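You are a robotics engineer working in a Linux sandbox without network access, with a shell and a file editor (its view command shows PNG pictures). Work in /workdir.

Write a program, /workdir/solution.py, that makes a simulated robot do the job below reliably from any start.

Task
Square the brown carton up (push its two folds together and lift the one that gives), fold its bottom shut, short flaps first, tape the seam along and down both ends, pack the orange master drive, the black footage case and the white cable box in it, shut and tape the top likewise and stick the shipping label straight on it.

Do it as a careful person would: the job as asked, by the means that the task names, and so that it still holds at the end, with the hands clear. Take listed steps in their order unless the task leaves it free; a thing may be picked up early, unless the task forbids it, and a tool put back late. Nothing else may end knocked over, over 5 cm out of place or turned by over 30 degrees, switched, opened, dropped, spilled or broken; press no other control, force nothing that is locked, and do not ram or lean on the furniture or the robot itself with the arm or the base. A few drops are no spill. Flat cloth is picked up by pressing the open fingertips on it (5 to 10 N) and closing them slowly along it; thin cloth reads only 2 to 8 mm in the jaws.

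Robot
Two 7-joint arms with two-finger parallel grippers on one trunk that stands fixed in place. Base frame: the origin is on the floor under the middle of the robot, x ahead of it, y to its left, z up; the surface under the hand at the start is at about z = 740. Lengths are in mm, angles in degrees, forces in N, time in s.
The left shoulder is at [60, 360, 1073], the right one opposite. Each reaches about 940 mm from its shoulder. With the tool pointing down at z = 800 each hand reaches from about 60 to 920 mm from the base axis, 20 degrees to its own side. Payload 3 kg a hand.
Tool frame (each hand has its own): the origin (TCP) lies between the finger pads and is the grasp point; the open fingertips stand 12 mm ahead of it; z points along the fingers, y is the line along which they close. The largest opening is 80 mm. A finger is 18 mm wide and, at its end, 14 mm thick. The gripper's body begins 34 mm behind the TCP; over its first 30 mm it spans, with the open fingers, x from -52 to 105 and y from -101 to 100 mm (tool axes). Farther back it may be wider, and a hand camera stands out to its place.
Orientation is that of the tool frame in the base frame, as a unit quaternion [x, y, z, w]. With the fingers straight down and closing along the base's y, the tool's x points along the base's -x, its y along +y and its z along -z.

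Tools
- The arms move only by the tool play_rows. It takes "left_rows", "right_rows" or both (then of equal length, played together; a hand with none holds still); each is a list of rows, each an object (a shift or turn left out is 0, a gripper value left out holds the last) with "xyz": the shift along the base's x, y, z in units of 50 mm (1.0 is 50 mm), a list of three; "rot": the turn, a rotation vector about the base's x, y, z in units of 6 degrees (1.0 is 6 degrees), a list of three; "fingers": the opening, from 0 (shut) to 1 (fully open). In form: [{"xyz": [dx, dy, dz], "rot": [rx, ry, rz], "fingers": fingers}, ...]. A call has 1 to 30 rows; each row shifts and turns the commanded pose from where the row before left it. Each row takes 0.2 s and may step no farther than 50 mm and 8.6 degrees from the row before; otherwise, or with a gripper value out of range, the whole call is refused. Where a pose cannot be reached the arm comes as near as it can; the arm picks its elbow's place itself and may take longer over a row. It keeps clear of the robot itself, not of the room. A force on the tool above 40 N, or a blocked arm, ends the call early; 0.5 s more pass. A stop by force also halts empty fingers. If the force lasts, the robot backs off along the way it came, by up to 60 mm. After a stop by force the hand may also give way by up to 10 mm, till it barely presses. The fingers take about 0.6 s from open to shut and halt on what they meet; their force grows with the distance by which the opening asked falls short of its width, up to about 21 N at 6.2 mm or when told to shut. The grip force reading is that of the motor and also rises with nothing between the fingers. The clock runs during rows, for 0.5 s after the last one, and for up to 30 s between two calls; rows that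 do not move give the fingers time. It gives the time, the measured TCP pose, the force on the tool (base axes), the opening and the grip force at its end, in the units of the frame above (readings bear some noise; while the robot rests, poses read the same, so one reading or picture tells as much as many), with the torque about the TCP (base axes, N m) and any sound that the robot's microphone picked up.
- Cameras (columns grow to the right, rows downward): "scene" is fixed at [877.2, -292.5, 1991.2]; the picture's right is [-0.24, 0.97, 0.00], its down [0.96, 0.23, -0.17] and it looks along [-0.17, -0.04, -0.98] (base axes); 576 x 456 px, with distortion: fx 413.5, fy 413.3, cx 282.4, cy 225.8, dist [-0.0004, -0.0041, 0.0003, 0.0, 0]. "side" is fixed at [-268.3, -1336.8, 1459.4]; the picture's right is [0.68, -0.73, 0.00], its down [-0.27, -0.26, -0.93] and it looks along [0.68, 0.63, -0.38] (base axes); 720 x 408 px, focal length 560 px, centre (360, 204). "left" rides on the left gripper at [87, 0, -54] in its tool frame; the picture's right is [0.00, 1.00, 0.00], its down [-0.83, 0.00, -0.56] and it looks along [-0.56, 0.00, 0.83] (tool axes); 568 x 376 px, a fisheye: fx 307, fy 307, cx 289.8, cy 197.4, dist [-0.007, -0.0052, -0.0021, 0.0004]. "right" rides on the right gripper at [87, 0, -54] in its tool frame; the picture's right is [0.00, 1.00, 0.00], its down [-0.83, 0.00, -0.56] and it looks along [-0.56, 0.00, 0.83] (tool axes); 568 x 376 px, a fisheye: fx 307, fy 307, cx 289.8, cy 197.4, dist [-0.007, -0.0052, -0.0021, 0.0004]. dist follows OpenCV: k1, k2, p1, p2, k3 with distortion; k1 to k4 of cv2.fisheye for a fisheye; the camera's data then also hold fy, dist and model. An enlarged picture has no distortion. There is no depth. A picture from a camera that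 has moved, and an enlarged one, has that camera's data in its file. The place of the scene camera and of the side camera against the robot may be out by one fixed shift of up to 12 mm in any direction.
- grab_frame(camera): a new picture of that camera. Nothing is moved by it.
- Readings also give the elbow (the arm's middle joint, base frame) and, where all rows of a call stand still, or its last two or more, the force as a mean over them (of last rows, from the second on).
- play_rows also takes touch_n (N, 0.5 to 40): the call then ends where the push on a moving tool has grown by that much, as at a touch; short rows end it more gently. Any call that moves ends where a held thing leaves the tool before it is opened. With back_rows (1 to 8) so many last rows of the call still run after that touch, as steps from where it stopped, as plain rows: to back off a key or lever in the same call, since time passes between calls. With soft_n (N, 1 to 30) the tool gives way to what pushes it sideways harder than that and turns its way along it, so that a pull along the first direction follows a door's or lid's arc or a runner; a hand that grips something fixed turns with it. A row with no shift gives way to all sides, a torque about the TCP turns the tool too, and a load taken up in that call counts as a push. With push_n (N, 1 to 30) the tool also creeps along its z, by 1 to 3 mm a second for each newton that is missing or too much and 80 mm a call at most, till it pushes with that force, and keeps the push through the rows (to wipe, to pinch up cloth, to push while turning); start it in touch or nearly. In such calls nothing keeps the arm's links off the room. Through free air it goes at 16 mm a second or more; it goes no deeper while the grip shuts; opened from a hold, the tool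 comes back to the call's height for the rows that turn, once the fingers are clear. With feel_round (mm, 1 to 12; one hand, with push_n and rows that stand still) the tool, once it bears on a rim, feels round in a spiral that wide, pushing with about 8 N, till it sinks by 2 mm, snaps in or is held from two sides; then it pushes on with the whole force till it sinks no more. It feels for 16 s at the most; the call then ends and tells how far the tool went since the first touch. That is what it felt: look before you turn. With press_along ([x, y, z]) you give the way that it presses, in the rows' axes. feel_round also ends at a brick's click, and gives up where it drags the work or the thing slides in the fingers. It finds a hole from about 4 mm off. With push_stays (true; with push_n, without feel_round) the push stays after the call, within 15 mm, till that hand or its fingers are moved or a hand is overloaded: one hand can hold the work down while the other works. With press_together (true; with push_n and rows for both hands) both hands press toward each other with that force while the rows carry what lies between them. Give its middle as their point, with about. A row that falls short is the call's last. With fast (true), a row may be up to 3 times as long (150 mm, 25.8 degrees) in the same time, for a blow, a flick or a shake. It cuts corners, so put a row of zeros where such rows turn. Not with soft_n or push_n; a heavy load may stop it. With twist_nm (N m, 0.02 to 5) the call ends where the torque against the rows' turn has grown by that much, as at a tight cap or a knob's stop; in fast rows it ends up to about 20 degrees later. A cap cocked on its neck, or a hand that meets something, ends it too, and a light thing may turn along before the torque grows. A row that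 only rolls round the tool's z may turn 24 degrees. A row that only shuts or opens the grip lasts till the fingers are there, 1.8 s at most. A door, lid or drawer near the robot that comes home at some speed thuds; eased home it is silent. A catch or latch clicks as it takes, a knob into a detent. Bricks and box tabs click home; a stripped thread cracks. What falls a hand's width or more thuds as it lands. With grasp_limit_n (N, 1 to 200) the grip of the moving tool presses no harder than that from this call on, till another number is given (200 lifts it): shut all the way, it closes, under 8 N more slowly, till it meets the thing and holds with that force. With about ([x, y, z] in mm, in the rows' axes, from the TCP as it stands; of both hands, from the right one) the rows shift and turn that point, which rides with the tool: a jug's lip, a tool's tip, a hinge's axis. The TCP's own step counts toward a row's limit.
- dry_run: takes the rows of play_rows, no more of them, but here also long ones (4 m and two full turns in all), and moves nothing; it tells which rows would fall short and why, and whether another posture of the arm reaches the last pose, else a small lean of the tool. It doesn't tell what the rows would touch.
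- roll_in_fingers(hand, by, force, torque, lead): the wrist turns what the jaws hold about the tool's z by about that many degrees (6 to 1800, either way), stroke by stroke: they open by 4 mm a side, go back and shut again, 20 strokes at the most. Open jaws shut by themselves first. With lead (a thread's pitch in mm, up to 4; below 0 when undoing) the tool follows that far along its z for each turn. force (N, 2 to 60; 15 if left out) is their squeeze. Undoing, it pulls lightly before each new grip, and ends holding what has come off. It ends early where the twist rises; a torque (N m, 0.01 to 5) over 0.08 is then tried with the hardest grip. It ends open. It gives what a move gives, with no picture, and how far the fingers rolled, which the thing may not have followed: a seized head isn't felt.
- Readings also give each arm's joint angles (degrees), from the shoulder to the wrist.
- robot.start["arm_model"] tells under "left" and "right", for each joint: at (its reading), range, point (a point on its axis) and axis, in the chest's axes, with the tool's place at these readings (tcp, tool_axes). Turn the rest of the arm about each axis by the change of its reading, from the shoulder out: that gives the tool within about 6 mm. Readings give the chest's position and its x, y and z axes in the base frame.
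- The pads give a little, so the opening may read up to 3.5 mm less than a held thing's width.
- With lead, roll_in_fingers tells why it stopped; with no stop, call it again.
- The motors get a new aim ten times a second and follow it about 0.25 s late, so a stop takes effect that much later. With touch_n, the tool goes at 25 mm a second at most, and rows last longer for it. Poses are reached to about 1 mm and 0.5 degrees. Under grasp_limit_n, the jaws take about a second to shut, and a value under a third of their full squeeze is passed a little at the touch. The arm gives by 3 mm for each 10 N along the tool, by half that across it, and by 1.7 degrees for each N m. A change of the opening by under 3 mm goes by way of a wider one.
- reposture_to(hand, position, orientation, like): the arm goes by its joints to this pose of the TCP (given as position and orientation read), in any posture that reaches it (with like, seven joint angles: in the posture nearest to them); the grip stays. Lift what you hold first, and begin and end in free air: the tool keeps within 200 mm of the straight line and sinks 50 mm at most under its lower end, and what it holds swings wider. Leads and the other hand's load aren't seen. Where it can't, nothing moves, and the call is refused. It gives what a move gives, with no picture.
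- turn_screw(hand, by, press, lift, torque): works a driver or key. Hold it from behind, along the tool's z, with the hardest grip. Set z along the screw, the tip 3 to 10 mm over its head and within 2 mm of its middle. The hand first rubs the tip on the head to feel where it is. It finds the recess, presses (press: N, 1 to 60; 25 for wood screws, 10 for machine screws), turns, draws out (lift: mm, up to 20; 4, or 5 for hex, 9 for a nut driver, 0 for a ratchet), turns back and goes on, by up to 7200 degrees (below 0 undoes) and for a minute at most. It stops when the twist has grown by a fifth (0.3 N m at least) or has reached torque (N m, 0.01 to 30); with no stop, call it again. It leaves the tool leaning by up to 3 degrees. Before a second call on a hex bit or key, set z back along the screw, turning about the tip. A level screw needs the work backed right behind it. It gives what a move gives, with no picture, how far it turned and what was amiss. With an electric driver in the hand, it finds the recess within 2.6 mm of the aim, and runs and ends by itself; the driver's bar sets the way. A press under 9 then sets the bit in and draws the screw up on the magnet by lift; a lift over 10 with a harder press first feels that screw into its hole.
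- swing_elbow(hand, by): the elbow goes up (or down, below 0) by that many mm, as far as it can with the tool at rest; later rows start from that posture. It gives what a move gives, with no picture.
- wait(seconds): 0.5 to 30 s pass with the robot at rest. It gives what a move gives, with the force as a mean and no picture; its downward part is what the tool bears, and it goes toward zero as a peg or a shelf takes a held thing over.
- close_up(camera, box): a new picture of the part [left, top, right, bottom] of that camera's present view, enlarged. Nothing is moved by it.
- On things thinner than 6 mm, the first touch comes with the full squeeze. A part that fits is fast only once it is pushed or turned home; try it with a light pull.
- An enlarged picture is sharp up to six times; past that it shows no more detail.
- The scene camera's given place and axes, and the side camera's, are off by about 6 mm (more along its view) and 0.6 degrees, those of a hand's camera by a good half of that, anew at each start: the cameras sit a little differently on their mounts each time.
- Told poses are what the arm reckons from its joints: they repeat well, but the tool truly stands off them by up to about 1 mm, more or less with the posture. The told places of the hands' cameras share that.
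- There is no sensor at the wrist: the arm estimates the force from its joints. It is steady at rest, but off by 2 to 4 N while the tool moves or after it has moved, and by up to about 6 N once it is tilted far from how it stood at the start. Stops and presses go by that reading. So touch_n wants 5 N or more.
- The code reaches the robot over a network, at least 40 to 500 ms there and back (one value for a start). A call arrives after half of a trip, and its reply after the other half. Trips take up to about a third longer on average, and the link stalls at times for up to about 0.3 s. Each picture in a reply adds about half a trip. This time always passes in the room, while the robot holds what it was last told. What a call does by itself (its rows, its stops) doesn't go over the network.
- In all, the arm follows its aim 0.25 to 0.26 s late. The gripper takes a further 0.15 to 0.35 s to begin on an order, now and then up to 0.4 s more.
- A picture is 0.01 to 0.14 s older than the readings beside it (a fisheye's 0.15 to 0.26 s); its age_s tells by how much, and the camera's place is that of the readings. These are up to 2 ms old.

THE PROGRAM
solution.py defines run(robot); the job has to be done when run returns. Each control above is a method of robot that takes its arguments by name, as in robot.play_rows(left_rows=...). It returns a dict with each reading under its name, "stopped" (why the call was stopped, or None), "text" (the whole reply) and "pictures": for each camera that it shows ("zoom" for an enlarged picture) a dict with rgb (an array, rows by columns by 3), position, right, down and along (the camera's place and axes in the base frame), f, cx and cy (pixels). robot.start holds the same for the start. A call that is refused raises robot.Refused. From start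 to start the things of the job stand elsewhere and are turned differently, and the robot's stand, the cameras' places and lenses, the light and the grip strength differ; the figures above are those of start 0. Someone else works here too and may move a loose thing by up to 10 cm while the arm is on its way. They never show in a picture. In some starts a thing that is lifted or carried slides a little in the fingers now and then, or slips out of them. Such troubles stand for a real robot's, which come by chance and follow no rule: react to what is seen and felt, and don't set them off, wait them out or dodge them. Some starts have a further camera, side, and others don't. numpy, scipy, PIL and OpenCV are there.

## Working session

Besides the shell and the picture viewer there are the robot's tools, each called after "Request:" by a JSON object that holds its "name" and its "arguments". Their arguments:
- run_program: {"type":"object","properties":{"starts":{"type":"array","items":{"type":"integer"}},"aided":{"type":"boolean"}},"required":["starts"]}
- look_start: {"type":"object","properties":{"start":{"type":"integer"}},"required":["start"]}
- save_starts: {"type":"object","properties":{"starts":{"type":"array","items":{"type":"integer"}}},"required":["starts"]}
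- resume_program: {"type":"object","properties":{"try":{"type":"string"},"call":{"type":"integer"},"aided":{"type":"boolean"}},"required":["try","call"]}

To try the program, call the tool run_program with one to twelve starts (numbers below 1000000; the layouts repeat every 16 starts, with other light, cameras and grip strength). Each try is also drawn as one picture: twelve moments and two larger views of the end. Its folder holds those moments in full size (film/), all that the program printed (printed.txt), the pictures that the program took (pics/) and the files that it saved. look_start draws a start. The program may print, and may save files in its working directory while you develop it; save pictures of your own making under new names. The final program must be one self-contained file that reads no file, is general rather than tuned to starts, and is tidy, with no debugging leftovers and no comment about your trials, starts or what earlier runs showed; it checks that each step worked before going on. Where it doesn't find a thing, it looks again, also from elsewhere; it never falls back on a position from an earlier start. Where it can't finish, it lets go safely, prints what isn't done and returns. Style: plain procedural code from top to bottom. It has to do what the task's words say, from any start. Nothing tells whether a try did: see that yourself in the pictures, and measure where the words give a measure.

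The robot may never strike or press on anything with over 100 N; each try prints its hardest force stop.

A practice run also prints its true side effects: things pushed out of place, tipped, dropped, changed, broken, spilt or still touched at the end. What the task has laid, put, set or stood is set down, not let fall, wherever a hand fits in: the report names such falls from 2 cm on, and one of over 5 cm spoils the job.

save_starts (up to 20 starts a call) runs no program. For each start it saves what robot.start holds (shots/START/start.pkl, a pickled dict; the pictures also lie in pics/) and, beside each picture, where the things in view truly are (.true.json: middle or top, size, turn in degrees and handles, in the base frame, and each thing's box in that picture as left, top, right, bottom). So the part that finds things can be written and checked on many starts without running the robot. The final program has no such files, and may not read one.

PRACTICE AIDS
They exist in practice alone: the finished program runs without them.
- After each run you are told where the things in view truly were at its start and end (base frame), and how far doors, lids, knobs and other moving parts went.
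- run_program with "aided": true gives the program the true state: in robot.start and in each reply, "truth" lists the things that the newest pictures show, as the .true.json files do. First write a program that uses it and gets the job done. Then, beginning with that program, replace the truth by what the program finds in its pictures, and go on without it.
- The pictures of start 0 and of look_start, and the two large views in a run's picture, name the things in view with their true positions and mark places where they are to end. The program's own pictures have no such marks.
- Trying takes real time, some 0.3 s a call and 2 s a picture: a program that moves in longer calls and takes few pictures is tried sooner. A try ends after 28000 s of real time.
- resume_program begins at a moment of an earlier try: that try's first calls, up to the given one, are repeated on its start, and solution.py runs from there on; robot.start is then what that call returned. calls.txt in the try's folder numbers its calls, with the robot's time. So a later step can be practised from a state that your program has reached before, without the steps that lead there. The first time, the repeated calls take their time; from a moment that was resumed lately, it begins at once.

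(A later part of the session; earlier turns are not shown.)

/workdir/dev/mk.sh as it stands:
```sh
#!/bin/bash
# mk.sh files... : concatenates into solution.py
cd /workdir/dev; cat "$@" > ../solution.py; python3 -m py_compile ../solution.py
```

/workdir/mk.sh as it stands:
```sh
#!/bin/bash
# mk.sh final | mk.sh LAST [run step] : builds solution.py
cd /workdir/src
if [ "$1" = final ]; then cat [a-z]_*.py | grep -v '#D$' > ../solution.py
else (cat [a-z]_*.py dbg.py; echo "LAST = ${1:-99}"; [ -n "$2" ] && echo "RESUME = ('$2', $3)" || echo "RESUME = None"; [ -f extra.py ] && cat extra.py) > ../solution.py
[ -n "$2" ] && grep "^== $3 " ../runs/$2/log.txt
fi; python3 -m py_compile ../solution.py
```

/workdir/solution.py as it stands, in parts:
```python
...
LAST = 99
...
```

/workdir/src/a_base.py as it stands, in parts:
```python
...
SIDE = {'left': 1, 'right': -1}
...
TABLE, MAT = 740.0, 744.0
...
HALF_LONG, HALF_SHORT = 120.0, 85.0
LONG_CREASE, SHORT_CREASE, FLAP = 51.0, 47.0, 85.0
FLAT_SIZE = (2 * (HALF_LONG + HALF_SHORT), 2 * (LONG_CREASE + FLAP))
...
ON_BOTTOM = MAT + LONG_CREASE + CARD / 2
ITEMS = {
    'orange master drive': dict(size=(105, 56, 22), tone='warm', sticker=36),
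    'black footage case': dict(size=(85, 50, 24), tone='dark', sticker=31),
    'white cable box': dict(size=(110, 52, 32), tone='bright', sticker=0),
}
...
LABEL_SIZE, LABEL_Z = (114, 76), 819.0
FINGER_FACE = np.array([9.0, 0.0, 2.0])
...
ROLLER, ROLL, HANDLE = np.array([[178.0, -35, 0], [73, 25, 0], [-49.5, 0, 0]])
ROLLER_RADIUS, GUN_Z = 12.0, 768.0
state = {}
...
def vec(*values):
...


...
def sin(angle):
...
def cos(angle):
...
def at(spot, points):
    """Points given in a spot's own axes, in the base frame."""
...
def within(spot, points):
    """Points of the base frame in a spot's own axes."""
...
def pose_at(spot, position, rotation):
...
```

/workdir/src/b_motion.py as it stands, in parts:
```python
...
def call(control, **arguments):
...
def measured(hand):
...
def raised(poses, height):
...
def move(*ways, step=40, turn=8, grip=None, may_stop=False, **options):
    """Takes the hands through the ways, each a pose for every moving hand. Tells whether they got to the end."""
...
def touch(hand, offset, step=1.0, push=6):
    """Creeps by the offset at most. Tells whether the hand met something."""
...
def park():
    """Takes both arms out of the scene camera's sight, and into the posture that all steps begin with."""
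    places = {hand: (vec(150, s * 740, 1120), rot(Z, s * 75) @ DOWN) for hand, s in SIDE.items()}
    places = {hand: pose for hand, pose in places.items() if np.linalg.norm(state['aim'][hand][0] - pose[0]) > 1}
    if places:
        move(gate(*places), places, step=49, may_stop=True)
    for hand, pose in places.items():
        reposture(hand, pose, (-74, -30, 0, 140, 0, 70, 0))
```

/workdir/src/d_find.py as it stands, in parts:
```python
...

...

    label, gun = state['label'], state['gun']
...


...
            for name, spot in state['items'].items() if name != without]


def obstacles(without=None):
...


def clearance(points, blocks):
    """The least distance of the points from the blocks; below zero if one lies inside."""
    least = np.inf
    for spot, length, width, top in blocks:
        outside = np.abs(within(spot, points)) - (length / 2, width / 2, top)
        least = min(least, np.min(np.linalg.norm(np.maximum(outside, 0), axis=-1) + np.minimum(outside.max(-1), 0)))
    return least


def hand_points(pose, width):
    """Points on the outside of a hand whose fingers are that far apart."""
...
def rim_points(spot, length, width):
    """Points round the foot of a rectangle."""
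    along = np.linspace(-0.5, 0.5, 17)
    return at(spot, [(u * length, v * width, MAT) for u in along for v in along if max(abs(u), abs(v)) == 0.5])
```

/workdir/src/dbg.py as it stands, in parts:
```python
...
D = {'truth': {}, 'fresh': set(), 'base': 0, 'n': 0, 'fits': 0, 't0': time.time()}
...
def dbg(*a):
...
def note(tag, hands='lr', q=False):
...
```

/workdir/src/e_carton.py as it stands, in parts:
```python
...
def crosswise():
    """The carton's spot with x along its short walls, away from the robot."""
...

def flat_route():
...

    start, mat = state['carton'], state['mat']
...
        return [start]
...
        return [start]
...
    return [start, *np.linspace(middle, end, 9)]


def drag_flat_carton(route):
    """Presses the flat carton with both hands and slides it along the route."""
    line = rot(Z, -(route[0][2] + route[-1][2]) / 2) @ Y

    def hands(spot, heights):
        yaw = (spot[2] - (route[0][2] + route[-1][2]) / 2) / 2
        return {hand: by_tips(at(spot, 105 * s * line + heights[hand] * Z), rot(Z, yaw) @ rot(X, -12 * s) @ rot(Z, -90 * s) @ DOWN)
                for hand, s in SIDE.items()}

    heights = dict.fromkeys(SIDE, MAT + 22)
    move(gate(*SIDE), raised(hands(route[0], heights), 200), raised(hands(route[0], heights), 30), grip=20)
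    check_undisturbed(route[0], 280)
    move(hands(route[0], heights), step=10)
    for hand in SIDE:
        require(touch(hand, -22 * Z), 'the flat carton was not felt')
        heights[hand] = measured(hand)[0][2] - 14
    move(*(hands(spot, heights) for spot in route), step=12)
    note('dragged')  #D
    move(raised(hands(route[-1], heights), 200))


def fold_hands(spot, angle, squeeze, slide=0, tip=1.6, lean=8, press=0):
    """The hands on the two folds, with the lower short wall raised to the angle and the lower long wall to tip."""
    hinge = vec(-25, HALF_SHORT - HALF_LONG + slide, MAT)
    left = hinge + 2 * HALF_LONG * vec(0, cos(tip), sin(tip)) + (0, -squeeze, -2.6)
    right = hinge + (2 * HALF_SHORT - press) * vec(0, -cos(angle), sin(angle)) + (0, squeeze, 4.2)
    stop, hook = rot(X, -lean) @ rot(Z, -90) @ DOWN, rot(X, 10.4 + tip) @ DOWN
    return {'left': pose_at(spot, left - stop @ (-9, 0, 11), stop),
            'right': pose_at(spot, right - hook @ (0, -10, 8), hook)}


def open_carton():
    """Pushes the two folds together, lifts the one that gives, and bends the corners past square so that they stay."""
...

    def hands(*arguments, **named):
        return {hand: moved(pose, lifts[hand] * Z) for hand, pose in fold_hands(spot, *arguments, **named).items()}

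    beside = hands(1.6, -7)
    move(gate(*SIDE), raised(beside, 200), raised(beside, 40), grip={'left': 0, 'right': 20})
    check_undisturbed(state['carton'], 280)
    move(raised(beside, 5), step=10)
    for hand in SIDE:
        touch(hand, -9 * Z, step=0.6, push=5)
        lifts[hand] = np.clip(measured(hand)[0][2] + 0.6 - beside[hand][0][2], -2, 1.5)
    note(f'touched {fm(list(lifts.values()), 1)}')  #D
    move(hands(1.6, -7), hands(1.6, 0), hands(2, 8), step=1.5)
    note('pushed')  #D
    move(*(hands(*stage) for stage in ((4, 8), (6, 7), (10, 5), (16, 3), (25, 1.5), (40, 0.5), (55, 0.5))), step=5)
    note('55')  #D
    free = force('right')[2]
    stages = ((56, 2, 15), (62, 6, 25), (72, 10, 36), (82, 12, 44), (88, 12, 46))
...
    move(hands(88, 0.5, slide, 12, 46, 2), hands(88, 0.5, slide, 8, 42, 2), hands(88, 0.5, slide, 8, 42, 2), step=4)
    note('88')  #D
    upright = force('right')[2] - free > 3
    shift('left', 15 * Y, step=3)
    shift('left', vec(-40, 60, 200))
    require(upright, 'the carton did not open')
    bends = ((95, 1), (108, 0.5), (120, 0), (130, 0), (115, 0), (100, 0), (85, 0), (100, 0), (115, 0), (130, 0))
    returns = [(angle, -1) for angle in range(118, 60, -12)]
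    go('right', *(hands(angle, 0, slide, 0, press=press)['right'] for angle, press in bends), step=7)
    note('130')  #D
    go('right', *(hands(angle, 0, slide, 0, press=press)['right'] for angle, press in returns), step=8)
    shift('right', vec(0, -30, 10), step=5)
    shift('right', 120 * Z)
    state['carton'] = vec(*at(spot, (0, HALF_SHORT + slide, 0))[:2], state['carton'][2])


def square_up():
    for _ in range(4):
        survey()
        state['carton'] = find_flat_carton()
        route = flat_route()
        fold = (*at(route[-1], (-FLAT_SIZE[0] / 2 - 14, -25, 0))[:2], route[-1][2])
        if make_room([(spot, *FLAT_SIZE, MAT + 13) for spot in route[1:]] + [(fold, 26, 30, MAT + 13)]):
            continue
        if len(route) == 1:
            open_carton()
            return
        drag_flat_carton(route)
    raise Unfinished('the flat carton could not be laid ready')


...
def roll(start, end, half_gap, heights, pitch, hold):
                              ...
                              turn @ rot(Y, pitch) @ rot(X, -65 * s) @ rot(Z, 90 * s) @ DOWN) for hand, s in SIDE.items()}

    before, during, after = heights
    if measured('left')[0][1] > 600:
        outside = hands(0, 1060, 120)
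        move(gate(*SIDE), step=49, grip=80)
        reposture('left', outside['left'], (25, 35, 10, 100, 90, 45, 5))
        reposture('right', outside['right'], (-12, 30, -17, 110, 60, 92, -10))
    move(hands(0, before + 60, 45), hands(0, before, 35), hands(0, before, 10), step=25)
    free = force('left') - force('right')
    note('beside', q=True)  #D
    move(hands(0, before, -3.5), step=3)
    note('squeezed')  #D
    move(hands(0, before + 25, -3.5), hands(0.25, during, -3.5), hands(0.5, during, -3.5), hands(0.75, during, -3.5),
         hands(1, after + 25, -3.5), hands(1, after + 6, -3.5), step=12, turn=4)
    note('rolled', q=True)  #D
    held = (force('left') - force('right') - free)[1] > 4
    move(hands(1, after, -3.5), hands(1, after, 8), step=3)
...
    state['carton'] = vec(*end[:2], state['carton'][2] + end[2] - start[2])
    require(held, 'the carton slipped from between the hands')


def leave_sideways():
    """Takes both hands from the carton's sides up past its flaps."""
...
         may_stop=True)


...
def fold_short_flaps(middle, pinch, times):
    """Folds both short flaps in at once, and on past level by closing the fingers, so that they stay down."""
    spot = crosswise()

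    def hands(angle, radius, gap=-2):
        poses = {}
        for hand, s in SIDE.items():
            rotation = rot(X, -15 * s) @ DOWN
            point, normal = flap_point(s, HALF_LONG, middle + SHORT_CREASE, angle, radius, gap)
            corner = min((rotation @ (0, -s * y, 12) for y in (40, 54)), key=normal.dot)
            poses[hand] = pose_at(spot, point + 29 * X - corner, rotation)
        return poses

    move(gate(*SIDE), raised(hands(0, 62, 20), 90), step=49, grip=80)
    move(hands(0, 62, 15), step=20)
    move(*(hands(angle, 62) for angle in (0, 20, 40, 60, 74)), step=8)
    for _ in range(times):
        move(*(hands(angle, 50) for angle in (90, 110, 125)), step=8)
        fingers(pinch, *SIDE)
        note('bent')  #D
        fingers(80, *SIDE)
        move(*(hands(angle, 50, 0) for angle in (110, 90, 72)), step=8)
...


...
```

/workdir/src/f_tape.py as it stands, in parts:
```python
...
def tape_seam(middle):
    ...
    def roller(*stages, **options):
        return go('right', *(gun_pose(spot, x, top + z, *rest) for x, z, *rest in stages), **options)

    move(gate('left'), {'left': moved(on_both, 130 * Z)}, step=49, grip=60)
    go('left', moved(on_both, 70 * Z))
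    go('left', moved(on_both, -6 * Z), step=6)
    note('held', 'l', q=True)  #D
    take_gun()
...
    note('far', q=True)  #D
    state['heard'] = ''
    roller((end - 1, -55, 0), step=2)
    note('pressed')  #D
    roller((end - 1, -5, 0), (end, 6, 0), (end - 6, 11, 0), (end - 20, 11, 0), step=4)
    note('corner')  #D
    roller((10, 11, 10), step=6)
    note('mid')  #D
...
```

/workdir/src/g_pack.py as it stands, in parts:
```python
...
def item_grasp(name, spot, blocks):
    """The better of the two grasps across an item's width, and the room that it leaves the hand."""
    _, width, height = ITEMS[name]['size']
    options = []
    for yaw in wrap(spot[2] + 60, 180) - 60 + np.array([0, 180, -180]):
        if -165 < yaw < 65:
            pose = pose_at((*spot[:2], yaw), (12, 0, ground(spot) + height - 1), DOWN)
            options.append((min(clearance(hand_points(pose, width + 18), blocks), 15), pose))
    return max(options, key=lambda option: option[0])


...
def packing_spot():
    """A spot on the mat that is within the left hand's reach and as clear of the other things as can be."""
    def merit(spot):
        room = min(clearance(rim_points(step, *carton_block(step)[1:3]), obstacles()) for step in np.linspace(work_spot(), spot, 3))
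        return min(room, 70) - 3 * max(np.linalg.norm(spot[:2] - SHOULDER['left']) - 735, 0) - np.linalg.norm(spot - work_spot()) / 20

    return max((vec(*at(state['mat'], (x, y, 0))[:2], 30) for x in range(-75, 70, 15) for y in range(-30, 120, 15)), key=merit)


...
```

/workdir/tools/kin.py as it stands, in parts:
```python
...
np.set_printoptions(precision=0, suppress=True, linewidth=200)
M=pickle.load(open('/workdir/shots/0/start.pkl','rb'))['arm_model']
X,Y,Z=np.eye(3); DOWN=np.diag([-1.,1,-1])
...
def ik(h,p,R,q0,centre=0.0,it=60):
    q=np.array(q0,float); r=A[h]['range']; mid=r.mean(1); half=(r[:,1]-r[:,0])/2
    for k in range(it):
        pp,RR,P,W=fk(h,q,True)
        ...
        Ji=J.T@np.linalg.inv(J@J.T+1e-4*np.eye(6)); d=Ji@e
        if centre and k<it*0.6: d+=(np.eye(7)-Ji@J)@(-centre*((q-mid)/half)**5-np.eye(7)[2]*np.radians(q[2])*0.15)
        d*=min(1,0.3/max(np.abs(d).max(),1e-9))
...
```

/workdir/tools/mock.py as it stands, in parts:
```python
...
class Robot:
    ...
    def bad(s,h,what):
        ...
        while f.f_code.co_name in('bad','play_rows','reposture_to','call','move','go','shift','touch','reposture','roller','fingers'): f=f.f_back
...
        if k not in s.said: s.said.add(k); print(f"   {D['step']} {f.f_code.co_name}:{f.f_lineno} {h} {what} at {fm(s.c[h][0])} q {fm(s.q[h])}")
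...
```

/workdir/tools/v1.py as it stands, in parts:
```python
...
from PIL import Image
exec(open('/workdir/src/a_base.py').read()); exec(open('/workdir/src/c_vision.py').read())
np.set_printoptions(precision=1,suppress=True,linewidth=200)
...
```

```bash
cd /workdir; cat > tools/ed.py <<'E'
"""from ed import *: rep(file, old, new) / span(file, start, end, new)"""
def rep(f, old, new, n=1):
    p='/workdir/'+(f if '/' in f else 'src/'+f); s=open(p).read()
    assert s.count(old)>=1 and (n==0 or s.count(old)==n), (f, s.count(old), old[:60])
    open(p,'w').write(s.replace(old,new))
def span(f, start, end, new):
    p='/workdir/'+(f if '/' in f else 'src/'+f); s=open(p).read()
    a=s.index(start); b=s.index(end,a+1) if end else len(s)
    open(p,'w').write(s[:a]+new+s[b:])
E
PYTHONPATH=tools python3 - <<'E'
from ed import *
rep('b_motion.py',"(SIDE[hand] * 76, -25, 0, 140, 0, 65, 0)","(-74, -30, 0, 140, 0, 70, 0)")
span('d_find.py','def obstacles','def clearance','''def fixtures():
    """The label feeder and the tape gun as blocks, each (spot, length, width, top)."""
    def part(spot, offset, *size):
        return (vec(*at(spot, offset)[:2], spot[2]), *size)

    label, gun = state['label'], state['gun']
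    return [(label, *LABEL_SIZE, LABEL_Z), part(label, 26 * X, 120, 120, LABEL_Z),
            part(gun, HANDLE, 140, 24, GUN_Z + 13), part(gun, ROLLER + (-25, 12, 0), 75, 50, GUN_Z + 24),
            *(part(gun, ROLL, 108 * cos(angle), 108 * sin(angle), GUN_Z + 24) for angle in (15, 35, 55, 75))]


def item_blocks(without=None):
    return [(spot, *ITEMS[name]['size'][:2], MAT + ITEMS[name]['size'][2])
            for name, spot in state['items'].items() if name != without]


def obstacles(without=None):
    return fixtures() + item_blocks(without)


''')
rep('d_find.py',"np.linspace(-0.5, 0.5, 9)","np.linspace(-0.5, 0.5, 17)")
span('e_carton.py','def flat_route','def drag_flat','''def flat_route():
    """Spots on the flat carton's way to where both hands have room at its folds: first off its neighbours, then round."""
    def room(spot):
        hands = fold_hands(spot + (0, 0, 90), 1.6, -7)
        points = np.vstack([hand_points(hands['left'], 0), hand_points(hands['right'], 20), rim_points(spot, *FLAT_SIZE)])
        return min(clearance(points, fixtures()), 5), min(clearance(points, item_blocks()), 6)

    start, mat = state['carton'], state['mat']
    offset = np.r_[within(mat, (*start[:2], 0))[:2] + 20, start[2] + 90 - mat[2]]
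    if np.all(np.abs(offset) < (40, 35, 6)) and min(room(start)) > 2:
        return [start]
    end = max((vec(*at(mat, (x, y, 0))[:2], mat[2] - 90) for x in (-25, -40, -10) for y in (-15, -25, -5, -35)), key=room)
    if np.all(np.abs(end - start) < 4):
        return [start]
    middle = vec((start[0] + end[0]) / 2, mat[1] - 14 if abs(end[2] - start[2]) > 10 else end[1], start[2])
    return [start, *np.linspace(middle, end, 9)]


''')
rep('e_carton.py',"def fold_hands(angle,","def fold_hands(spot, angle,")
rep('e_carton.py',", lift=None):","):")
rep('e_carton.py',"pose_at(crosswise(), left","pose_at(spot, left")
rep('e_carton.py',"pose_at(crosswise(), right","pose_at(spot, right")
rep('e_carton.py',"""    lifts = dict.fromkeys(SIDE, 0.0)
""","""    spot, lifts = crosswise(), dict.fromkeys(SIDE, 0.0)
    slide = state['mat'][1] - 110 - spot[1]
""")
rep('e_carton.py',"fold_hands(*arguments","fold_hands(spot, *arguments")
rep('e_carton.py',", -110, ",", slide, ",0)
rep('e_carton.py',"at(crosswise(), (0, HALF_SHORT - 110, 0))","at(spot, (0, HALF_SHORT + slide, 0))")
rep('e_carton.py',"(-FLAT_SIZE[0] / 2 - 16, -25, 0)","(-FLAT_SIZE[0] / 2 - 14, -25, 0)")
rep('e_carton.py',"(fold, 30, 48, MAT + 13)","(fold, 26, 30, MAT + 13)")
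rep('e_carton.py',"""    move({hand: (vec(*state['aim'][hand][0][:2], 1060) + 70 * s * Y, state['aim'][hand][1]) for hand, s in SIDE.items()})
""","""    move({hand: (vec(*state['aim'][hand][0][:2], 1050) + (-90, 50 * s, 0), state['aim'][hand][1]) for hand, s in SIDE.items()},
         may_stop=True)
""")
rep('e_carton.py',"""    move(raised(hands(72, 50, 0), 40), step=15)
    leave_sideways()
""","""    move(raised(hands(72, 50, 0), 110), step=20)
""")
rep('e_carton.py',"""step=10)
    leave_sideways()
""","""step=10)
    move(raised(hands(20, gap=30), 60))
""")
rep('e_carton.py',"move(hands(1, after, 35), hands(1, after + 90, 45), step=20)","move(hands(1, after + 5, 35), hands(0.5, after + 60, 50), step=20)")
rep('e_carton.py',"move(hands(0, before + 90, 45), hands","move(hands(0, before + 60, 45), hands")
rep('f_tape.py',"roller((-50, 30, 0, -220), (end + 45, 0, 0, -130), (end + 45, -55, 0), (end + 22, -55, 0), step=30, turn=6)","roller((-30, 60, 0, -180), (50, 40, 0), (end + 10, 22, 0), (end + 28, 0, 0), (end + 24, -55, 0), step=25, turn=6)")
rep('g_pack.py',"-165 < yaw < 80","-165 < yaw < 65")
rep('g_pack.py',"1000","CARRY_Z",0)
rep('a_base.py',"LABEL_SIZE, LABEL_Z","CARRY_Z = ON_BOTTOM + LONG_CREASE + FLAP + 48\nLABEL_SIZE, LABEL_Z")
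rep('g_pack.py',"- 750, 0)","- 735, 0)")
rep('g_pack.py',"[:2], 25) for x in","[:2], 30) for x in")
rep('tools/kin.py',"(-centre*((q-mid)/half)**5)","(-centre*((q-mid)/half)**5-np.eye(7)[2]*np.radians(q[2])*0.15)")
rep('tools/mock.py',"k=(h,f.f_lineno,D['step'])","k=(h,D['step'])")
E
./mk.sh 99; time python3 tools/mock.py "range(16)" 2>&1 | cut -c1-130 | head -70
```

```text
0 work [ 595.  -222.    14.5] pack [ 562. -172.   30.] 731
   5 roll:709 left unreachable at 555,-85,928 q 40,24,-0,125,164,52,-66
   drag black footage case [659. 233.  -4.] [652.1 272.4  -4. ] 15 -30 0
1 work [ 565.  -270.    10.1] pack [ 480. -240.   30.] 732
   drag orange master drive [476.  -9.   7.] [445.4  16.7   7. ] 15 0 -12
   flat drag
   5 roll:709 left unreachable at 534,-129,928 q 40,27,3,122,164,56,-75
   drag black footage case [528. 154.  -8.] [490.4 167.7  -8. ] 15 -30 0
2 work [ 595.  -270.     9.5] pack [ 520. -210.   30.] 732
3 work [ 595.  -190.    17.6] pack [ 560. -170.   30.] 729
   flat drag
   5 roll:709 left unreachable at 549,-55,928 q 39,21,-1,129,164,50,-60
   11 tape_seam:913 left unreachable at 572,-77,960 q 23,38,4,90,-120,-33,87
   12 park:195 left unreachable at 544,55,995 q 23,19,-7,111,-126,-33,106
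4 work [ 610.  -240.    12.3] pack [ 620. -115.   30.] 734
   4 tape_seam:891 right unreachable at 662,-503,1134 q -34,60,42,25,1,136,27
   5 roll:714 left unreachable at 584,-149,884 q 30,39,12,110,164,53,-80
   drag orange master drive [583.  24. 186.] [663.  162.6 186. ] -10 -60 -12
5 work [ 595.  -240.    12.6] pack [ 545. -190.   30.] 733
   5 roll:709 left unreachable at 558,-102,928 q 38,27,2,123,164,56,-74
6 work [ 595.  -239.    12.7] pack [ 561.8 -172.7   30. ] 732
   flat drag
   5 roll:709 left unreachable at 558,-101,928 q 38,26,2,123,164,56,-74
   drag orange master drive [555.  32. 182.] [524.4  57.7 182. ] 15 -30 0
7 work [ 595.  -295.     6.9] pack [ 470. -245.   30.] 731
   drag orange master drive [450. -50.   2.] [426.5 -41.4   2. ] 1 -60 0
   drag orange master drive [426.5 -41.4   2. ] [451.5 -41.4   2. ] -11 -30 0
   drag orange master drive [451.5 -41.4   2. ] [426.5 -41.4   2. ] 1 -30 0
8 work [ 595.  -190.    17.6] pack [ 565. -170.   30.] 732
   flat drag
   5 roll:709 left unreachable at 549,-55,928 q 39,21,-1,129,164,50,-60
   11 tape_seam:913 left unreachable at 572,-77,960 q 23,38,4,90,-120,-33,87
   12 park:195 left unreachable at 544,55,995 q 23,19,-7,111,-126,-33,106
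9 work [ 595.  -295.     6.9] pack [ 470. -245.   30.] 731
   drag orange master drive [ 420. -108.  215.] [440.  -73.4 215. ] 15 0 0
   flat drag
   drag orange master drive [440.  -73.4 215. ] [449.6 -19.2 215. ] 15 -60 0
   drag black footage case [624. 120. 207.] [630.9 159.4 207. ] 15 -60 0
10 work [ 595.  -177.    18.9] pack [ 573. -157.   30.] 728
   flat drag
   5 roll:709 left unreachable at 546,-44,928 q 38,20,-0,131,164,51,-61
   drag orange master drive [647. 309.  13.] [659.5 330.7  13. ] 15 -30 0
   12 park:195 left unreachable at 542,65,995 q 23,18,-8,113,-125,-33,104
11 work [ 595.  -279.     8.6] pack [ 470. -244.   30.] 730
   drag white cable box [531.  87. 210.] [506.  87. 210.] 15 0 0
12 work [ 595.  -270.     9.5] pack [ 494.2 -223.8   30. ] 728
   drag black footage case [546.  74. -86.] [469.4 138.3 -86. ] 15 0 -12
13 work [ 565.  -270.    10.1] pack [ 480. -240.   30.] 732
   flat drag
   5 roll:709 left unreachable at 534,-129,928 q 40,27,3,122,164,56,-75
14 work [ 595.  -270.     9.5] pack [ 507.8 -221.5   30. ] 734
   drag orange master drive [607. 163. -24.] [597.4 217.2 -24. ] 15 -60 -12
15 work [ 595.  -240.    12.6] pack [ 535. -190.   30.] 727
   5 roll:709 left unreachable at 558,-102,928 q 38,27,2,123,164,56,-74
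sim time 726
real	1m38.199s
user	1m38.184s
sys	0m0.076s
```

Request:
{"name": "run_program", "arguments": {"starts": [2], "aided": true}}

```text
start 2: the program crashed; ended at 66 s after 37 calls; force stops 1, the hardest at 40 N; side effects: packing mat is still touched; parcel back is still touched; parcel left is still touched; picture: runs/030_start2/film.png
truly, at the start (base frame, mm): brown carton middle [580.0, -185.0, 746.0], turned -90.0 degrees; orange master drive middle [479.0, 10.0, 755.0], turned -115.0 degrees; brown carton inside top [535.0, -185.0, 832.0], turned -90.0 degrees; black footage case middle [448.0, 135.0, 756.0], turned 100.0 degrees; white cable box middle [568.0, 217.0, 759.0], turned 79.0 degrees; shipping label middle [685.0, 40.0, 819.0], turned -90.0 degrees; brown carton back bottom flap middle [486.0, -355.0, 756.0], turned to 0.0 degrees (shut 90.0, open 0.0); brown carton back wall middle [580.0, -355.0, 756.0], turned to 178.0 degrees (shut 90.0, open 0.0); brown carton right bottom flap middle [490.0, -390.0, 749.0], turned to -0.0 degrees (shut 90.0, open 0.0); green packing mat middle [595.0, -270.0, 742.0], turned -90.0 degrees; brown carton front bottom flap middle [486.0, -185.0, 746.0], turned to 0.0 degrees (shut 90.0, open 0.0); brown carton right wall middle [580.0, -390.0, 749.0], turned to 2.0 degrees (shut 90.0, open 0.0); brown carton left bottom flap middle [490.0, -150.0, 753.0], turned to 0.0 degrees (shut 90.0, open 0.0); brown carton left wall middle [580.0, -150.0, 753.0], turned to 2.0 degrees (shut 90.0, open 0.0); brown carton back top flap middle [674.0, -355.0, 756.0], turned to 0.0 degrees (shut 90.0, open 0.0); label feeder middle [711.0, 40.0, 781.0], turned -90.0 degrees
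truly, at the end (base frame, mm): brown carton middle [580.0, -203.0, 749.0], turned -90.0 degrees; orange master drive middle [479.0, 10.0, 755.0], turned -115.0 degrees; brown carton inside top [535.0, -205.0, 836.0], turned -90.0 degrees; black footage case middle [448.0, 135.0, 756.0], turned 100.0 degrees; white cable box middle [568.0, 217.0, 759.0], turned 79.0 degrees; shipping label middle [685.0, 40.0, 819.0], turned -90.0 degrees; brown carton left wall middle [579.0, -132.0, 824.0], turned to 55.3 degrees (shut 90.0, open 0.0); brown carton right wall middle [580.0, -375.0, 815.0], turned to 55.3 degrees (shut 90.0, open 0.0); brown carton left bottom flap middle [490.0, -132.0, 824.0], turned to 0.0 degrees (shut 90.0, open 0.0); brown carton right bottom flap middle [490.0, -375.0, 815.0], turned to 0.0 degrees (shut 90.0, open 0.0); brown carton back wall middle [580.0, -303.0, 890.0], turned to 124.7 degrees (shut 90.0, open 0.0); brown carton back bottom flap middle [486.0, -304.0, 890.0], turned to 0.0 degrees (shut 90.0, open 0.0); brown carton left top flap middle [669.0, -132.0, 824.0], turned to 0.0 degrees (shut 90.0, open 0.0); brown carton right top flap middle [670.0, -374.0, 815.0], turned to -0.0 degrees (shut 90.0, open 0.0); brown carton front bottom flap middle [486.0, -203.0, 749.0], turned to -0.0 degrees (shut 90.0, open 0.0); brown carton back top flap middle [674.0, -303.0, 890.0], turned to 0.0 degrees (shut 90.0, open 0.0)
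truly, parts that move: brown carton back bottom flap turns from 90 (shut) to 0 (open) degrees: 0 at the start, 0 to 0 on the way, 0 at the end; brown carton back wall turns from 90 (shut) to 0 (open) degrees: 178 at the start, 124.5 to 178 on the way, 124.7 at the end; brown carton right bottom flap turns from 90 (shut) to 0 (open) degrees: -0 at the start, -0 to -0 on the way, 0 at the end; brown carton front bottom flap turns from 90 (shut) to 0 (open) degrees: 0 at the start, 0 to 0 on the way, -0 at the end; brown carton right wall turns from 90 (shut) to 0 (open) degrees: 2 at the start, 2 to 55.5 on the way, 55.3 at the end; brown carton left bottom flap turns from 90 (shut) to 0 (open) degrees: 0 at the start, 0 to 0 on the way, 0 at the end; brown carton left wall turns from 90 (shut) to 0 (open) degrees: 2 at the start, 2 to 55.5 on the way, 55.3 at the end; brown carton back top flap turns from 90 (shut) to 0 (open) degrees: 0 at the start, 0 to 0 on the way, 0 at the end
Traceback (most recent call last):
  File "solution.py", line 1112, in run
    step()
    ~~~~^^
  File "solution.py", line 685, in square_up
    open_carton()
    ~~~~~~~~~~~^^
  File "solution.py", line 659, in open_carton
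    move(*(hands(angle, 0.5, slide, tip, lean) for angle, tip, lean in stages), step=7, turn=3)
    ~~~~^^^^^^^^^^^^^^^^^^^^^^^^^^^^^^^^^^^^^^^^^^^^^^^^^^^^^^^^^^^^^^^^^^^^^^^^^^^^^^^^^^^^^^^
  File "solution.py", line 156, in move
    require(may_stop, trouble)
    ~~~~~~~^^^^^^^^^^^^^^^^^^^
  File "solution.py", line 106, in require
    raise Unfinished(trouble)
<run_path>.Unfinished: stopped in row 4 (left hand): the force on the tool passed its limit at 40 N (the readings are from after the stop); the commanded pose is now the measured one
```

```bash
cd /workdir; cat > tools/log.sh <<'E'
#!/bin/bash
# log.sh [glob] [cols] [scale]: log of a run (newest by default) + montage of its fits
cd /workdir; d=$(ls -d runs/${1:-*} | sort -V | tail -1); echo $d; cut -c1-230 $d/log.txt 2>/dev/null; tail -5 $d/printed.txt | cut -c1-250
fs=$(ls $d/fit*.jpg 2>/dev/null); [ -n "$fs" ] && tools/mont.py pics/m.png ${2:-5} x${3:-0.6} $fs >/dev/null; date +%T
E
chmod +x tools/log.sh; tools/log.sh
```

```text
runs/030_start2
== 0 look round [call 0] t=0.0 real=0
== 1 square the carton up [call 20] t=32.2 real=41
item orange master drive [483.3   7.3 -24. ] 1.06
item black footage case [451.3 129.9  12. ] 0.41
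item white cable box [569.9 214.9 -12. ] 0.48
flat [ 580.8 -271.6  -90.1] [50.   0.5]
bared 0 [27.3 26.9]
[33] touched 0.7,-0.7 |l 557,-48,758 F-1,1,0 |r 555,-476,762 F-0,2,2 o20  
[34] pushed |l 558,-57,758 d2,7,-1 F-1,17,3 |r 556,-468,764 d-0,-7,1 F-0,-14,-0 o22  
[36] 55 |l 556,-55,758 d0,2,-1 F0,7,-0 |r 556,-398,899 d-0,-2,2 F-1,-7,4 o21 rw56 
   [37] STOP stopped in row 4 (left hand): the force on the tool passed its limit at 40 N (the readings are from after the stop); the
    require(may_stop, trouble)
    ~~~~~~~^^^^^^^^^^^^^^^^^^^
  File "solution.py", line 106, in require
    raise Unfinished(trouble)
<run_path>.Unfinished: stopped in row 4 (left hand): the force on the tool passed its limit at 40 N (the readings are from after the stop); the commanded pose is now the measured one
15:20:36
```

```bash
cd /workdir; tail -12 runs/030_start2/calls.txt | cut -c1-250; ls runs/030_start2 runs/030_start2/film; tools/mont.py pics/m.png 2 x1.2 $(ls runs/030_start2/film/* | tail -2)
```

```text
26 37.4 s close_up
27 37.6 s grab_frame
28 38.3 s close_up
29 45.0 s play_rows
30 45.1 s grab_frame
31 46.6 s play_rows
32 50.0 s play_rows
33 53.2 s play_rows
34 56.3 s play_rows
35 62.9 s play_rows
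36 64.5 s play_rows
37 66.0 s play_rows
runs/030_start2:
calls.txt
film
film.png
fit004.jpg
fit020.jpg
fit022.jpg
fit023.jpg
fit024.jpg
fit025.jpg
fit026.jpg
fit028.jpg
log.txt
pics
printed.txt
solution.py
state0.pkl
state1.pkl

runs/030_start2/film:
00_0s.png
01_6s.png
02_15s.png
03_20s.png
04_26s.png
05_31s.png
06_33s.png
07_38s.png
08_45s.png
09_45s.png
10_63s.png
11_66s.png
```

View /workdir/pics/m.png

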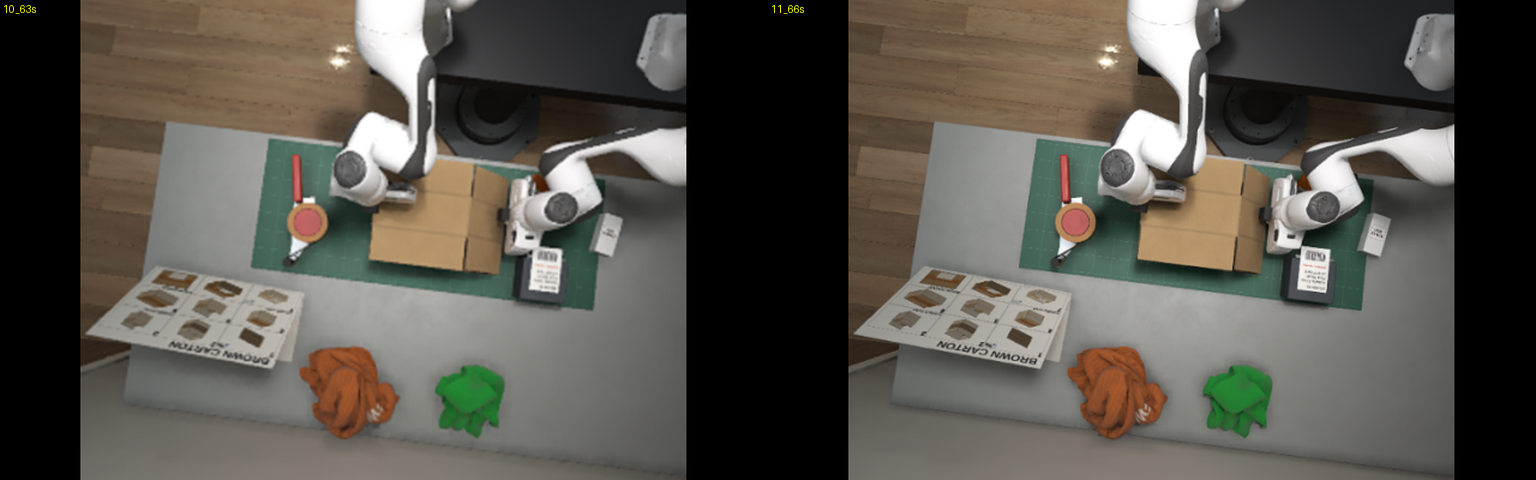

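```bash
cd /workdir; PYTHONPATH=tools python3 - <<'E'
from ed import *
rep('e_carton.py',"""    for hand in SIDE:
        touch(hand, -9 * Z, step=0.6, push=5)
        lifts[hand] = np.clip(measured(hand)[0][2] + 0.6 - beside[hand][0][2], -2, 1.5)""","""    for hand, gap in (('left', 1.3), ('right', 0.6)):
        touch(hand, -9 * Z, step=0.6, push=5)
        lifts[hand] = np.clip(measured(hand)[0][2] - beside[hand][0][2], -2.5, 1) + gap""")
rep('e_carton.py',"(16, 3), (25, 1.5), (40, 0.5), (55, 0.5))","(16, 3), (25, 1.5), (40, 0.5, 1.9), (55, 0.5, 2.3))")
rep('e_carton.py',"((56, 2, 15),","((56, 2.5, 10),")
E
./mk.sh 99 030_start2 1
```

```text
== 1 square the carton up [call 20] t=32.2 real=41
```

Request:
{"name": "resume_program", "arguments": {"try": "030_start2", "call": 20, "aided": true}}

```text
start 2: the program crashed; ended at 66 s after 17 calls; force stops 1, the hardest at 40 N; side effects: packing mat is still touched; parcel back is still touched; parcel left is still touched; picture: runs/031_start2/film.png
truly, at the start (base frame, mm): brown carton middle [580.0, -185.0, 746.0], turned -90.0 degrees; orange master drive middle [479.0, 10.0, 755.0], turned -115.0 degrees; brown carton inside top [535.0, -185.0, 832.0], turned -90.0 degrees; black footage case middle [448.0, 135.0, 756.0], turned 100.0 degrees; white cable box middle [568.0, 217.0, 759.0], turned 79.0 degrees; shipping label middle [685.0, 40.0, 819.0], turned -90.0 degrees; brown carton back bottom flap middle [486.0, -355.0, 756.0], turned to 0.0 degrees (shut 90.0, open 0.0); brown carton back wall middle [580.0, -355.0, 756.0], turned to 178.0 degrees (shut 90.0, open 0.0); brown carton right bottom flap middle [490.0, -390.0, 749.0], turned to -0.0 degrees (shut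 90.0, open 0.0); green packing mat middle [595.0, -270.0, 742.0], turned -90.0 degrees; brown carton front bottom flap middle [486.0, -185.0, 746.0], turned to 0.0 degrees (shut 90.0, open 0.0); brown carton right wall middle [580.0, -390.0, 749.0], turned to 2.0 degrees (shut 90.0, open 0.0); brown carton left bottom flap middle [490.0, -150.0, 753.0], turned to 0.0 degrees (shut 90.0, open 0.0); brown carton left wall middle [580.0, -150.0, 753.0], turned to 2.0 degrees (shut 90.0, open 0.0); brown carton back top flap middle [674.0, -355.0, 756.0], turned to 0.0 degrees (shut 90.0, open 0.0); label feeder middle [711.0, 40.0, 781.0], turned -90.0 degrees
truly, at the end (base frame, mm): brown carton middle [580.0, -189.0, 749.0], turned -90.0 degrees; orange master drive middle [479.0, 10.0, 755.0], turned -115.0 degrees; brown carton inside top [536.0, -191.0, 836.0], turned -90.0 degrees; black footage case middle [448.0, 135.0, 756.0], turned 100.0 degrees; white cable box middle [568.0, 217.0, 759.0], turned 79.0 degrees; shipping label middle [685.0, 40.0, 819.0], turned -90.0 degrees; brown carton left wall middle [580.0, -118.0, 823.0], turned to 55.1 degrees (shut 90.0, open 0.0); brown carton right wall middle [580.0, -361.0, 815.0], turned to 55.1 degrees (shut 90.0, open 0.0); brown carton left bottom flap middle [490.0, -118.0, 823.0], turned to 0.0 degrees (shut 90.0, open 0.0); brown carton right bottom flap middle [490.0, -361.0, 815.0], turned to 0.0 degrees (shut 90.0, open 0.0); brown carton back wall middle [580.0, -290.0, 890.0], turned to 124.9 degrees (shut 90.0, open 0.0); brown carton back bottom flap middle [486.0, -289.0, 890.0], turned to 0.0 degrees (shut 90.0, open 0.0); brown carton left top flap middle [670.0, -118.0, 823.0], turned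 to 0.0 degrees (shut 90.0, open 0.0); brown carton right top flap middle [670.0, -361.0, 815.0], turned to 0.0 degrees (shut 90.0, open 0.0); brown carton front bottom flap middle [486.0, -189.0, 749.0], turned to 0.0 degrees (shut 90.0, open 0.0); brown carton back top flap middle [674.0, -290.0, 889.0], turned to 0.0 degrees (shut 90.0, open 0.0)
truly, parts that move: brown carton back bottom flap turns from 90 (shut) to 0 (open) degrees: 0 at the start, 0 to 0 on the way, 0 at the end; brown carton back wall turns from 90 (shut) to 0 (open) degrees: 178 at the start, 124.5 to 178 on the way, 124.9 at the end; brown carton right bottom flap turns from 90 (shut) to 0 (open) degrees: -0 at the start, -0 to -0 on the way, 0 at the end; brown carton front bottom flap turns from 90 (shut) to 0 (open) degrees: 0 at the start, 0 to 0 on the way, 0 at the end; brown carton right wall turns from 90 (shut) to 0 (open) degrees: 2 at the start, 2 to 55.5 on the way, 55.1 at the end; brown carton left bottom flap turns from 90 (shut) to 0 (open) degrees: 0 at the start, 0 to 0 on the way, 0 at the end; brown carton left wall turns from 90 (shut) to 0 (open) degrees: 2 at the start, 2 to 55.5 on the way, 55.1 at the end; brown carton back top flap turns from 90 (shut) to 0 (open) degrees: 0 at the start, 0 to 0 on the way, 0 at the end
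Traceback (most recent call last):
  File "solution.py", line 1112, in run
    step()
    ~~~~^^
  File "solution.py", line 685, in square_up
    open_carton()
    ~~~~~~~~~~~^^
  File "solution.py", line 659, in open_carton
    move(*(hands(angle, 0.5, slide, tip, lean) for angle, tip, lean in stages), step=7, turn=3)
    ~~~~^^^^^^^^^^^^^^^^^^^^^^^^^^^^^^^^^^^^^^^^^^^^^^^^^^^^^^^^^^^^^^^^^^^^^^^^^^^^^^^^^^^^^^^
  File "solution.py", line 156, in move
    require(may_stop, trouble)
    ~~~~~~~^^^^^^^^^^^^^^^^^^^
  File "solution.py", line 106, in require
    raise Unfinished(trouble)
<run_path>.Unfinished: stopped in row 3 (left hand): the force on the tool passed its limit at 40 N (the readings are from after the stop); the commanded pose is now the measured one
```

```bash
cd /workdir; sed -i 's/; tail -5 $d\/printed.txt | cut -c1-250//' tools/log.sh; tools/log.sh
```

```text
runs/031_start2
== 1 square the carton up [call 20] t=32.2 real=28
item orange master drive [483.3   7.3 -24. ] 1.06
item black footage case [451.3 129.9  12. ] 0.41
item white cable box [569.9 214.9 -12. ] 0.48
flat [ 580.7 -271.7  -90.1] [50.   0.4]
bared 0 [27.3 26.9]
[33] touched 1.3,-0.6 |l 557,-48,758 F-1,1,0 |r 556,-476,762 F-0,2,3 o20  
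[34] pushed |l 558,-57,758 d2,7,-2 F0,17,3 |r 555,-467,764 d-0,-7,0 F-1,-15,0 o22  
[36] 55 |l 556,-53,758 d0,2,-1 F1,7,0 |r 556,-395,899 d0,-2,2 F0,-7,3 o21 rw56 
   [37] STOP stopped in row 3 (left hand): the force on the tool passed its limit at 40 N (the readings are from after the stop); the
15:22:59
```

```bash
cd /workdir; PYTHONPATH=tools python3 - <<'E'
from ed import *
rep('e_carton.py',"(40, 0.5, 1.9), (55, 0.5, 2.3))","(40, 0.5, 0, 2), (55, 0.5, 0, 2.6))")
rep('e_carton.py',"((56, 2.5, 10),","((56, 3, 12),")
rep('z_run.py',"        step()\n","        try:\n            step()\n        except Exception:  #D\n            return dbg_crash()  #D\n")
open('/workdir/src/dbg.py','a').write('''def dbg_crash():
    import traceback, sys
    dbg('CRASH', repr(sys.exc_info()[1])[:200], ' < '.join(f'{f.name}:{f.lineno}' for f in traceback.extract_tb(sys.exc_info()[2])[::-1]))
    note('then', q=True); call('grab_frame', camera='side' if 'side' in state['robot'].start.get('pictures', {'side': 0}) else 'scene')
''')
E
./mk.sh 99 030_start2 1
```

```text
== 1 square the carton up [call 20] t=32.2 real=41
```

Request:
{"name": "resume_program", "arguments": {"try": "030_start2", "call": 20, "aided": true}}

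```text
start 2: the program ran to its end; ended at 434 s after 150 calls; force stops 0; side effects: master drive is still touched; parcel back top is still touched; picture: runs/032_start2/film.png
truly, at the start (base frame, mm): brown carton middle [580.0, -185.0, 746.0], turned -90.0 degrees; orange master drive middle [479.0, 10.0, 755.0], turned -115.0 degrees; brown carton inside top [535.0, -185.0, 832.0], turned -90.0 degrees; black footage case middle [448.0, 135.0, 756.0], turned 100.0 degrees; white cable box middle [568.0, 217.0, 759.0], turned 79.0 degrees; shipping label middle [685.0, 40.0, 819.0], turned -90.0 degrees; brown carton back bottom flap middle [486.0, -355.0, 756.0], turned to 0.0 degrees (shut 90.0, open 0.0); brown carton back wall middle [580.0, -355.0, 756.0], turned to 178.0 degrees (shut 90.0, open 0.0); brown carton right bottom flap middle [490.0, -390.0, 749.0], turned to -0.0 degrees (shut 90.0, open 0.0); green packing mat middle [595.0, -270.0, 742.0], turned -90.0 degrees; brown carton front bottom flap middle [486.0, -185.0, 746.0], turned to 0.0 degrees (shut 90.0, open 0.0); brown carton right wall middle [580.0, -390.0, 749.0], turned to 2.0 degrees (shut 90.0, open 0.0); brown carton left bottom flap middle [490.0, -150.0, 753.0], turned to 0.0 degrees (shut 90.0, open 0.0); brown carton left wall middle [580.0, -150.0, 753.0], turned to 2.0 degrees (shut 90.0, open 0.0); brown carton back top flap middle [674.0, -355.0, 756.0], turned to 0.0 degrees (shut 90.0, open 0.0); label feeder middle [711.0, 40.0, 781.0], turned -90.0 degrees
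truly, at the end (base frame, mm): brown carton middle [565.0, -287.0, 796.0], turned -150.0 degrees; orange master drive middle [568.0, -209.0, 811.0], turned -149.0 degrees; brown carton inside top [522.0, -212.0, 752.0], turned -150.0 degrees; black footage case middle [448.0, 135.0, 756.0], turned 100.0 degrees; white cable box middle [568.0, 217.0, 759.0], turned 79.0 degrees; shipping label middle [685.0, 40.0, 819.0], turned -90.0 degrees; brown carton front bottom flap middle [543.0, -250.0, 746.0], turned to 90.2 degrees (shut 90.0, open 0.0); brown carton left bottom flap middle [588.0, -176.0, 750.0], turned to 89.9 degrees (shut 90.0, open 0.0); brown carton left wall middle [625.0, -153.0, 796.0], turned to 87.8 degrees (shut 90.0, open 0.0); green packing mat middle [595.0, -270.0, 742.0], turned -90.0 degrees; brown carton front top flap middle [565.0, -288.0, 890.0], turned to -1.2 degrees (shut 90.0, open 0.0); brown carton left top flap middle [625.0, -153.0, 886.0], turned to 0.0 degrees (shut 90.0, open 0.0); brown carton back bottom flap middle [495.0, -177.0, 746.0], turned to 90.1 degrees (shut 90.0, open 0.0); brown carton back wall middle [474.0, -139.0, 796.0], turned to 92.2 degrees (shut 90.0, open 0.0); brown carton right bottom flap middle [450.0, -251.0, 750.0], turned to 89.9 degrees (shut 90.0, open 0.0); brown carton back top flap middle [474.0, -140.0, 890.0], turned to 0.9 degrees (shut 90.0, open 0.0)
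truly, parts that move: brown carton back bottom flap turns from 90 (shut) to 0 (open) degrees: 0 at the start, 0 to 90.3 on the way, 90.1 at the end; brown carton back wall turns from 90 (shut) to 0 (open) degrees: 178 at the start, 46.7 to 178 on the way, 92.2 at the end; brown carton right bottom flap turns from 90 (shut) to 0 (open) degrees: -0 at the start, -0 to 155.8 on the way, 89.9 at the end; brown carton front bottom flap turns from 90 (shut) to 0 (open) degrees: 0 at the start, -0.4 to 90.3 on the way, 90.2 at the end; brown carton right wall turns from 90 (shut) to 0 (open) degrees: 2 at the start, 2 to 133.3 on the way, 87.8 at the end; brown carton left bottom flap turns from 90 (shut) to 0 (open) degrees: 0 at the start, 0 to 155.7 on the way, 89.9 at the end; brown carton left wall turns from 90 (shut) to 0 (open) degrees: 2 at the start, 2 to 127.7 on the way, 87.8 at the end; brown carton back top flap turns from 90 (shut) to 0 (open) degrees: 0 at the start, 0 to 1.4 on the way, 0.9 at the end
```

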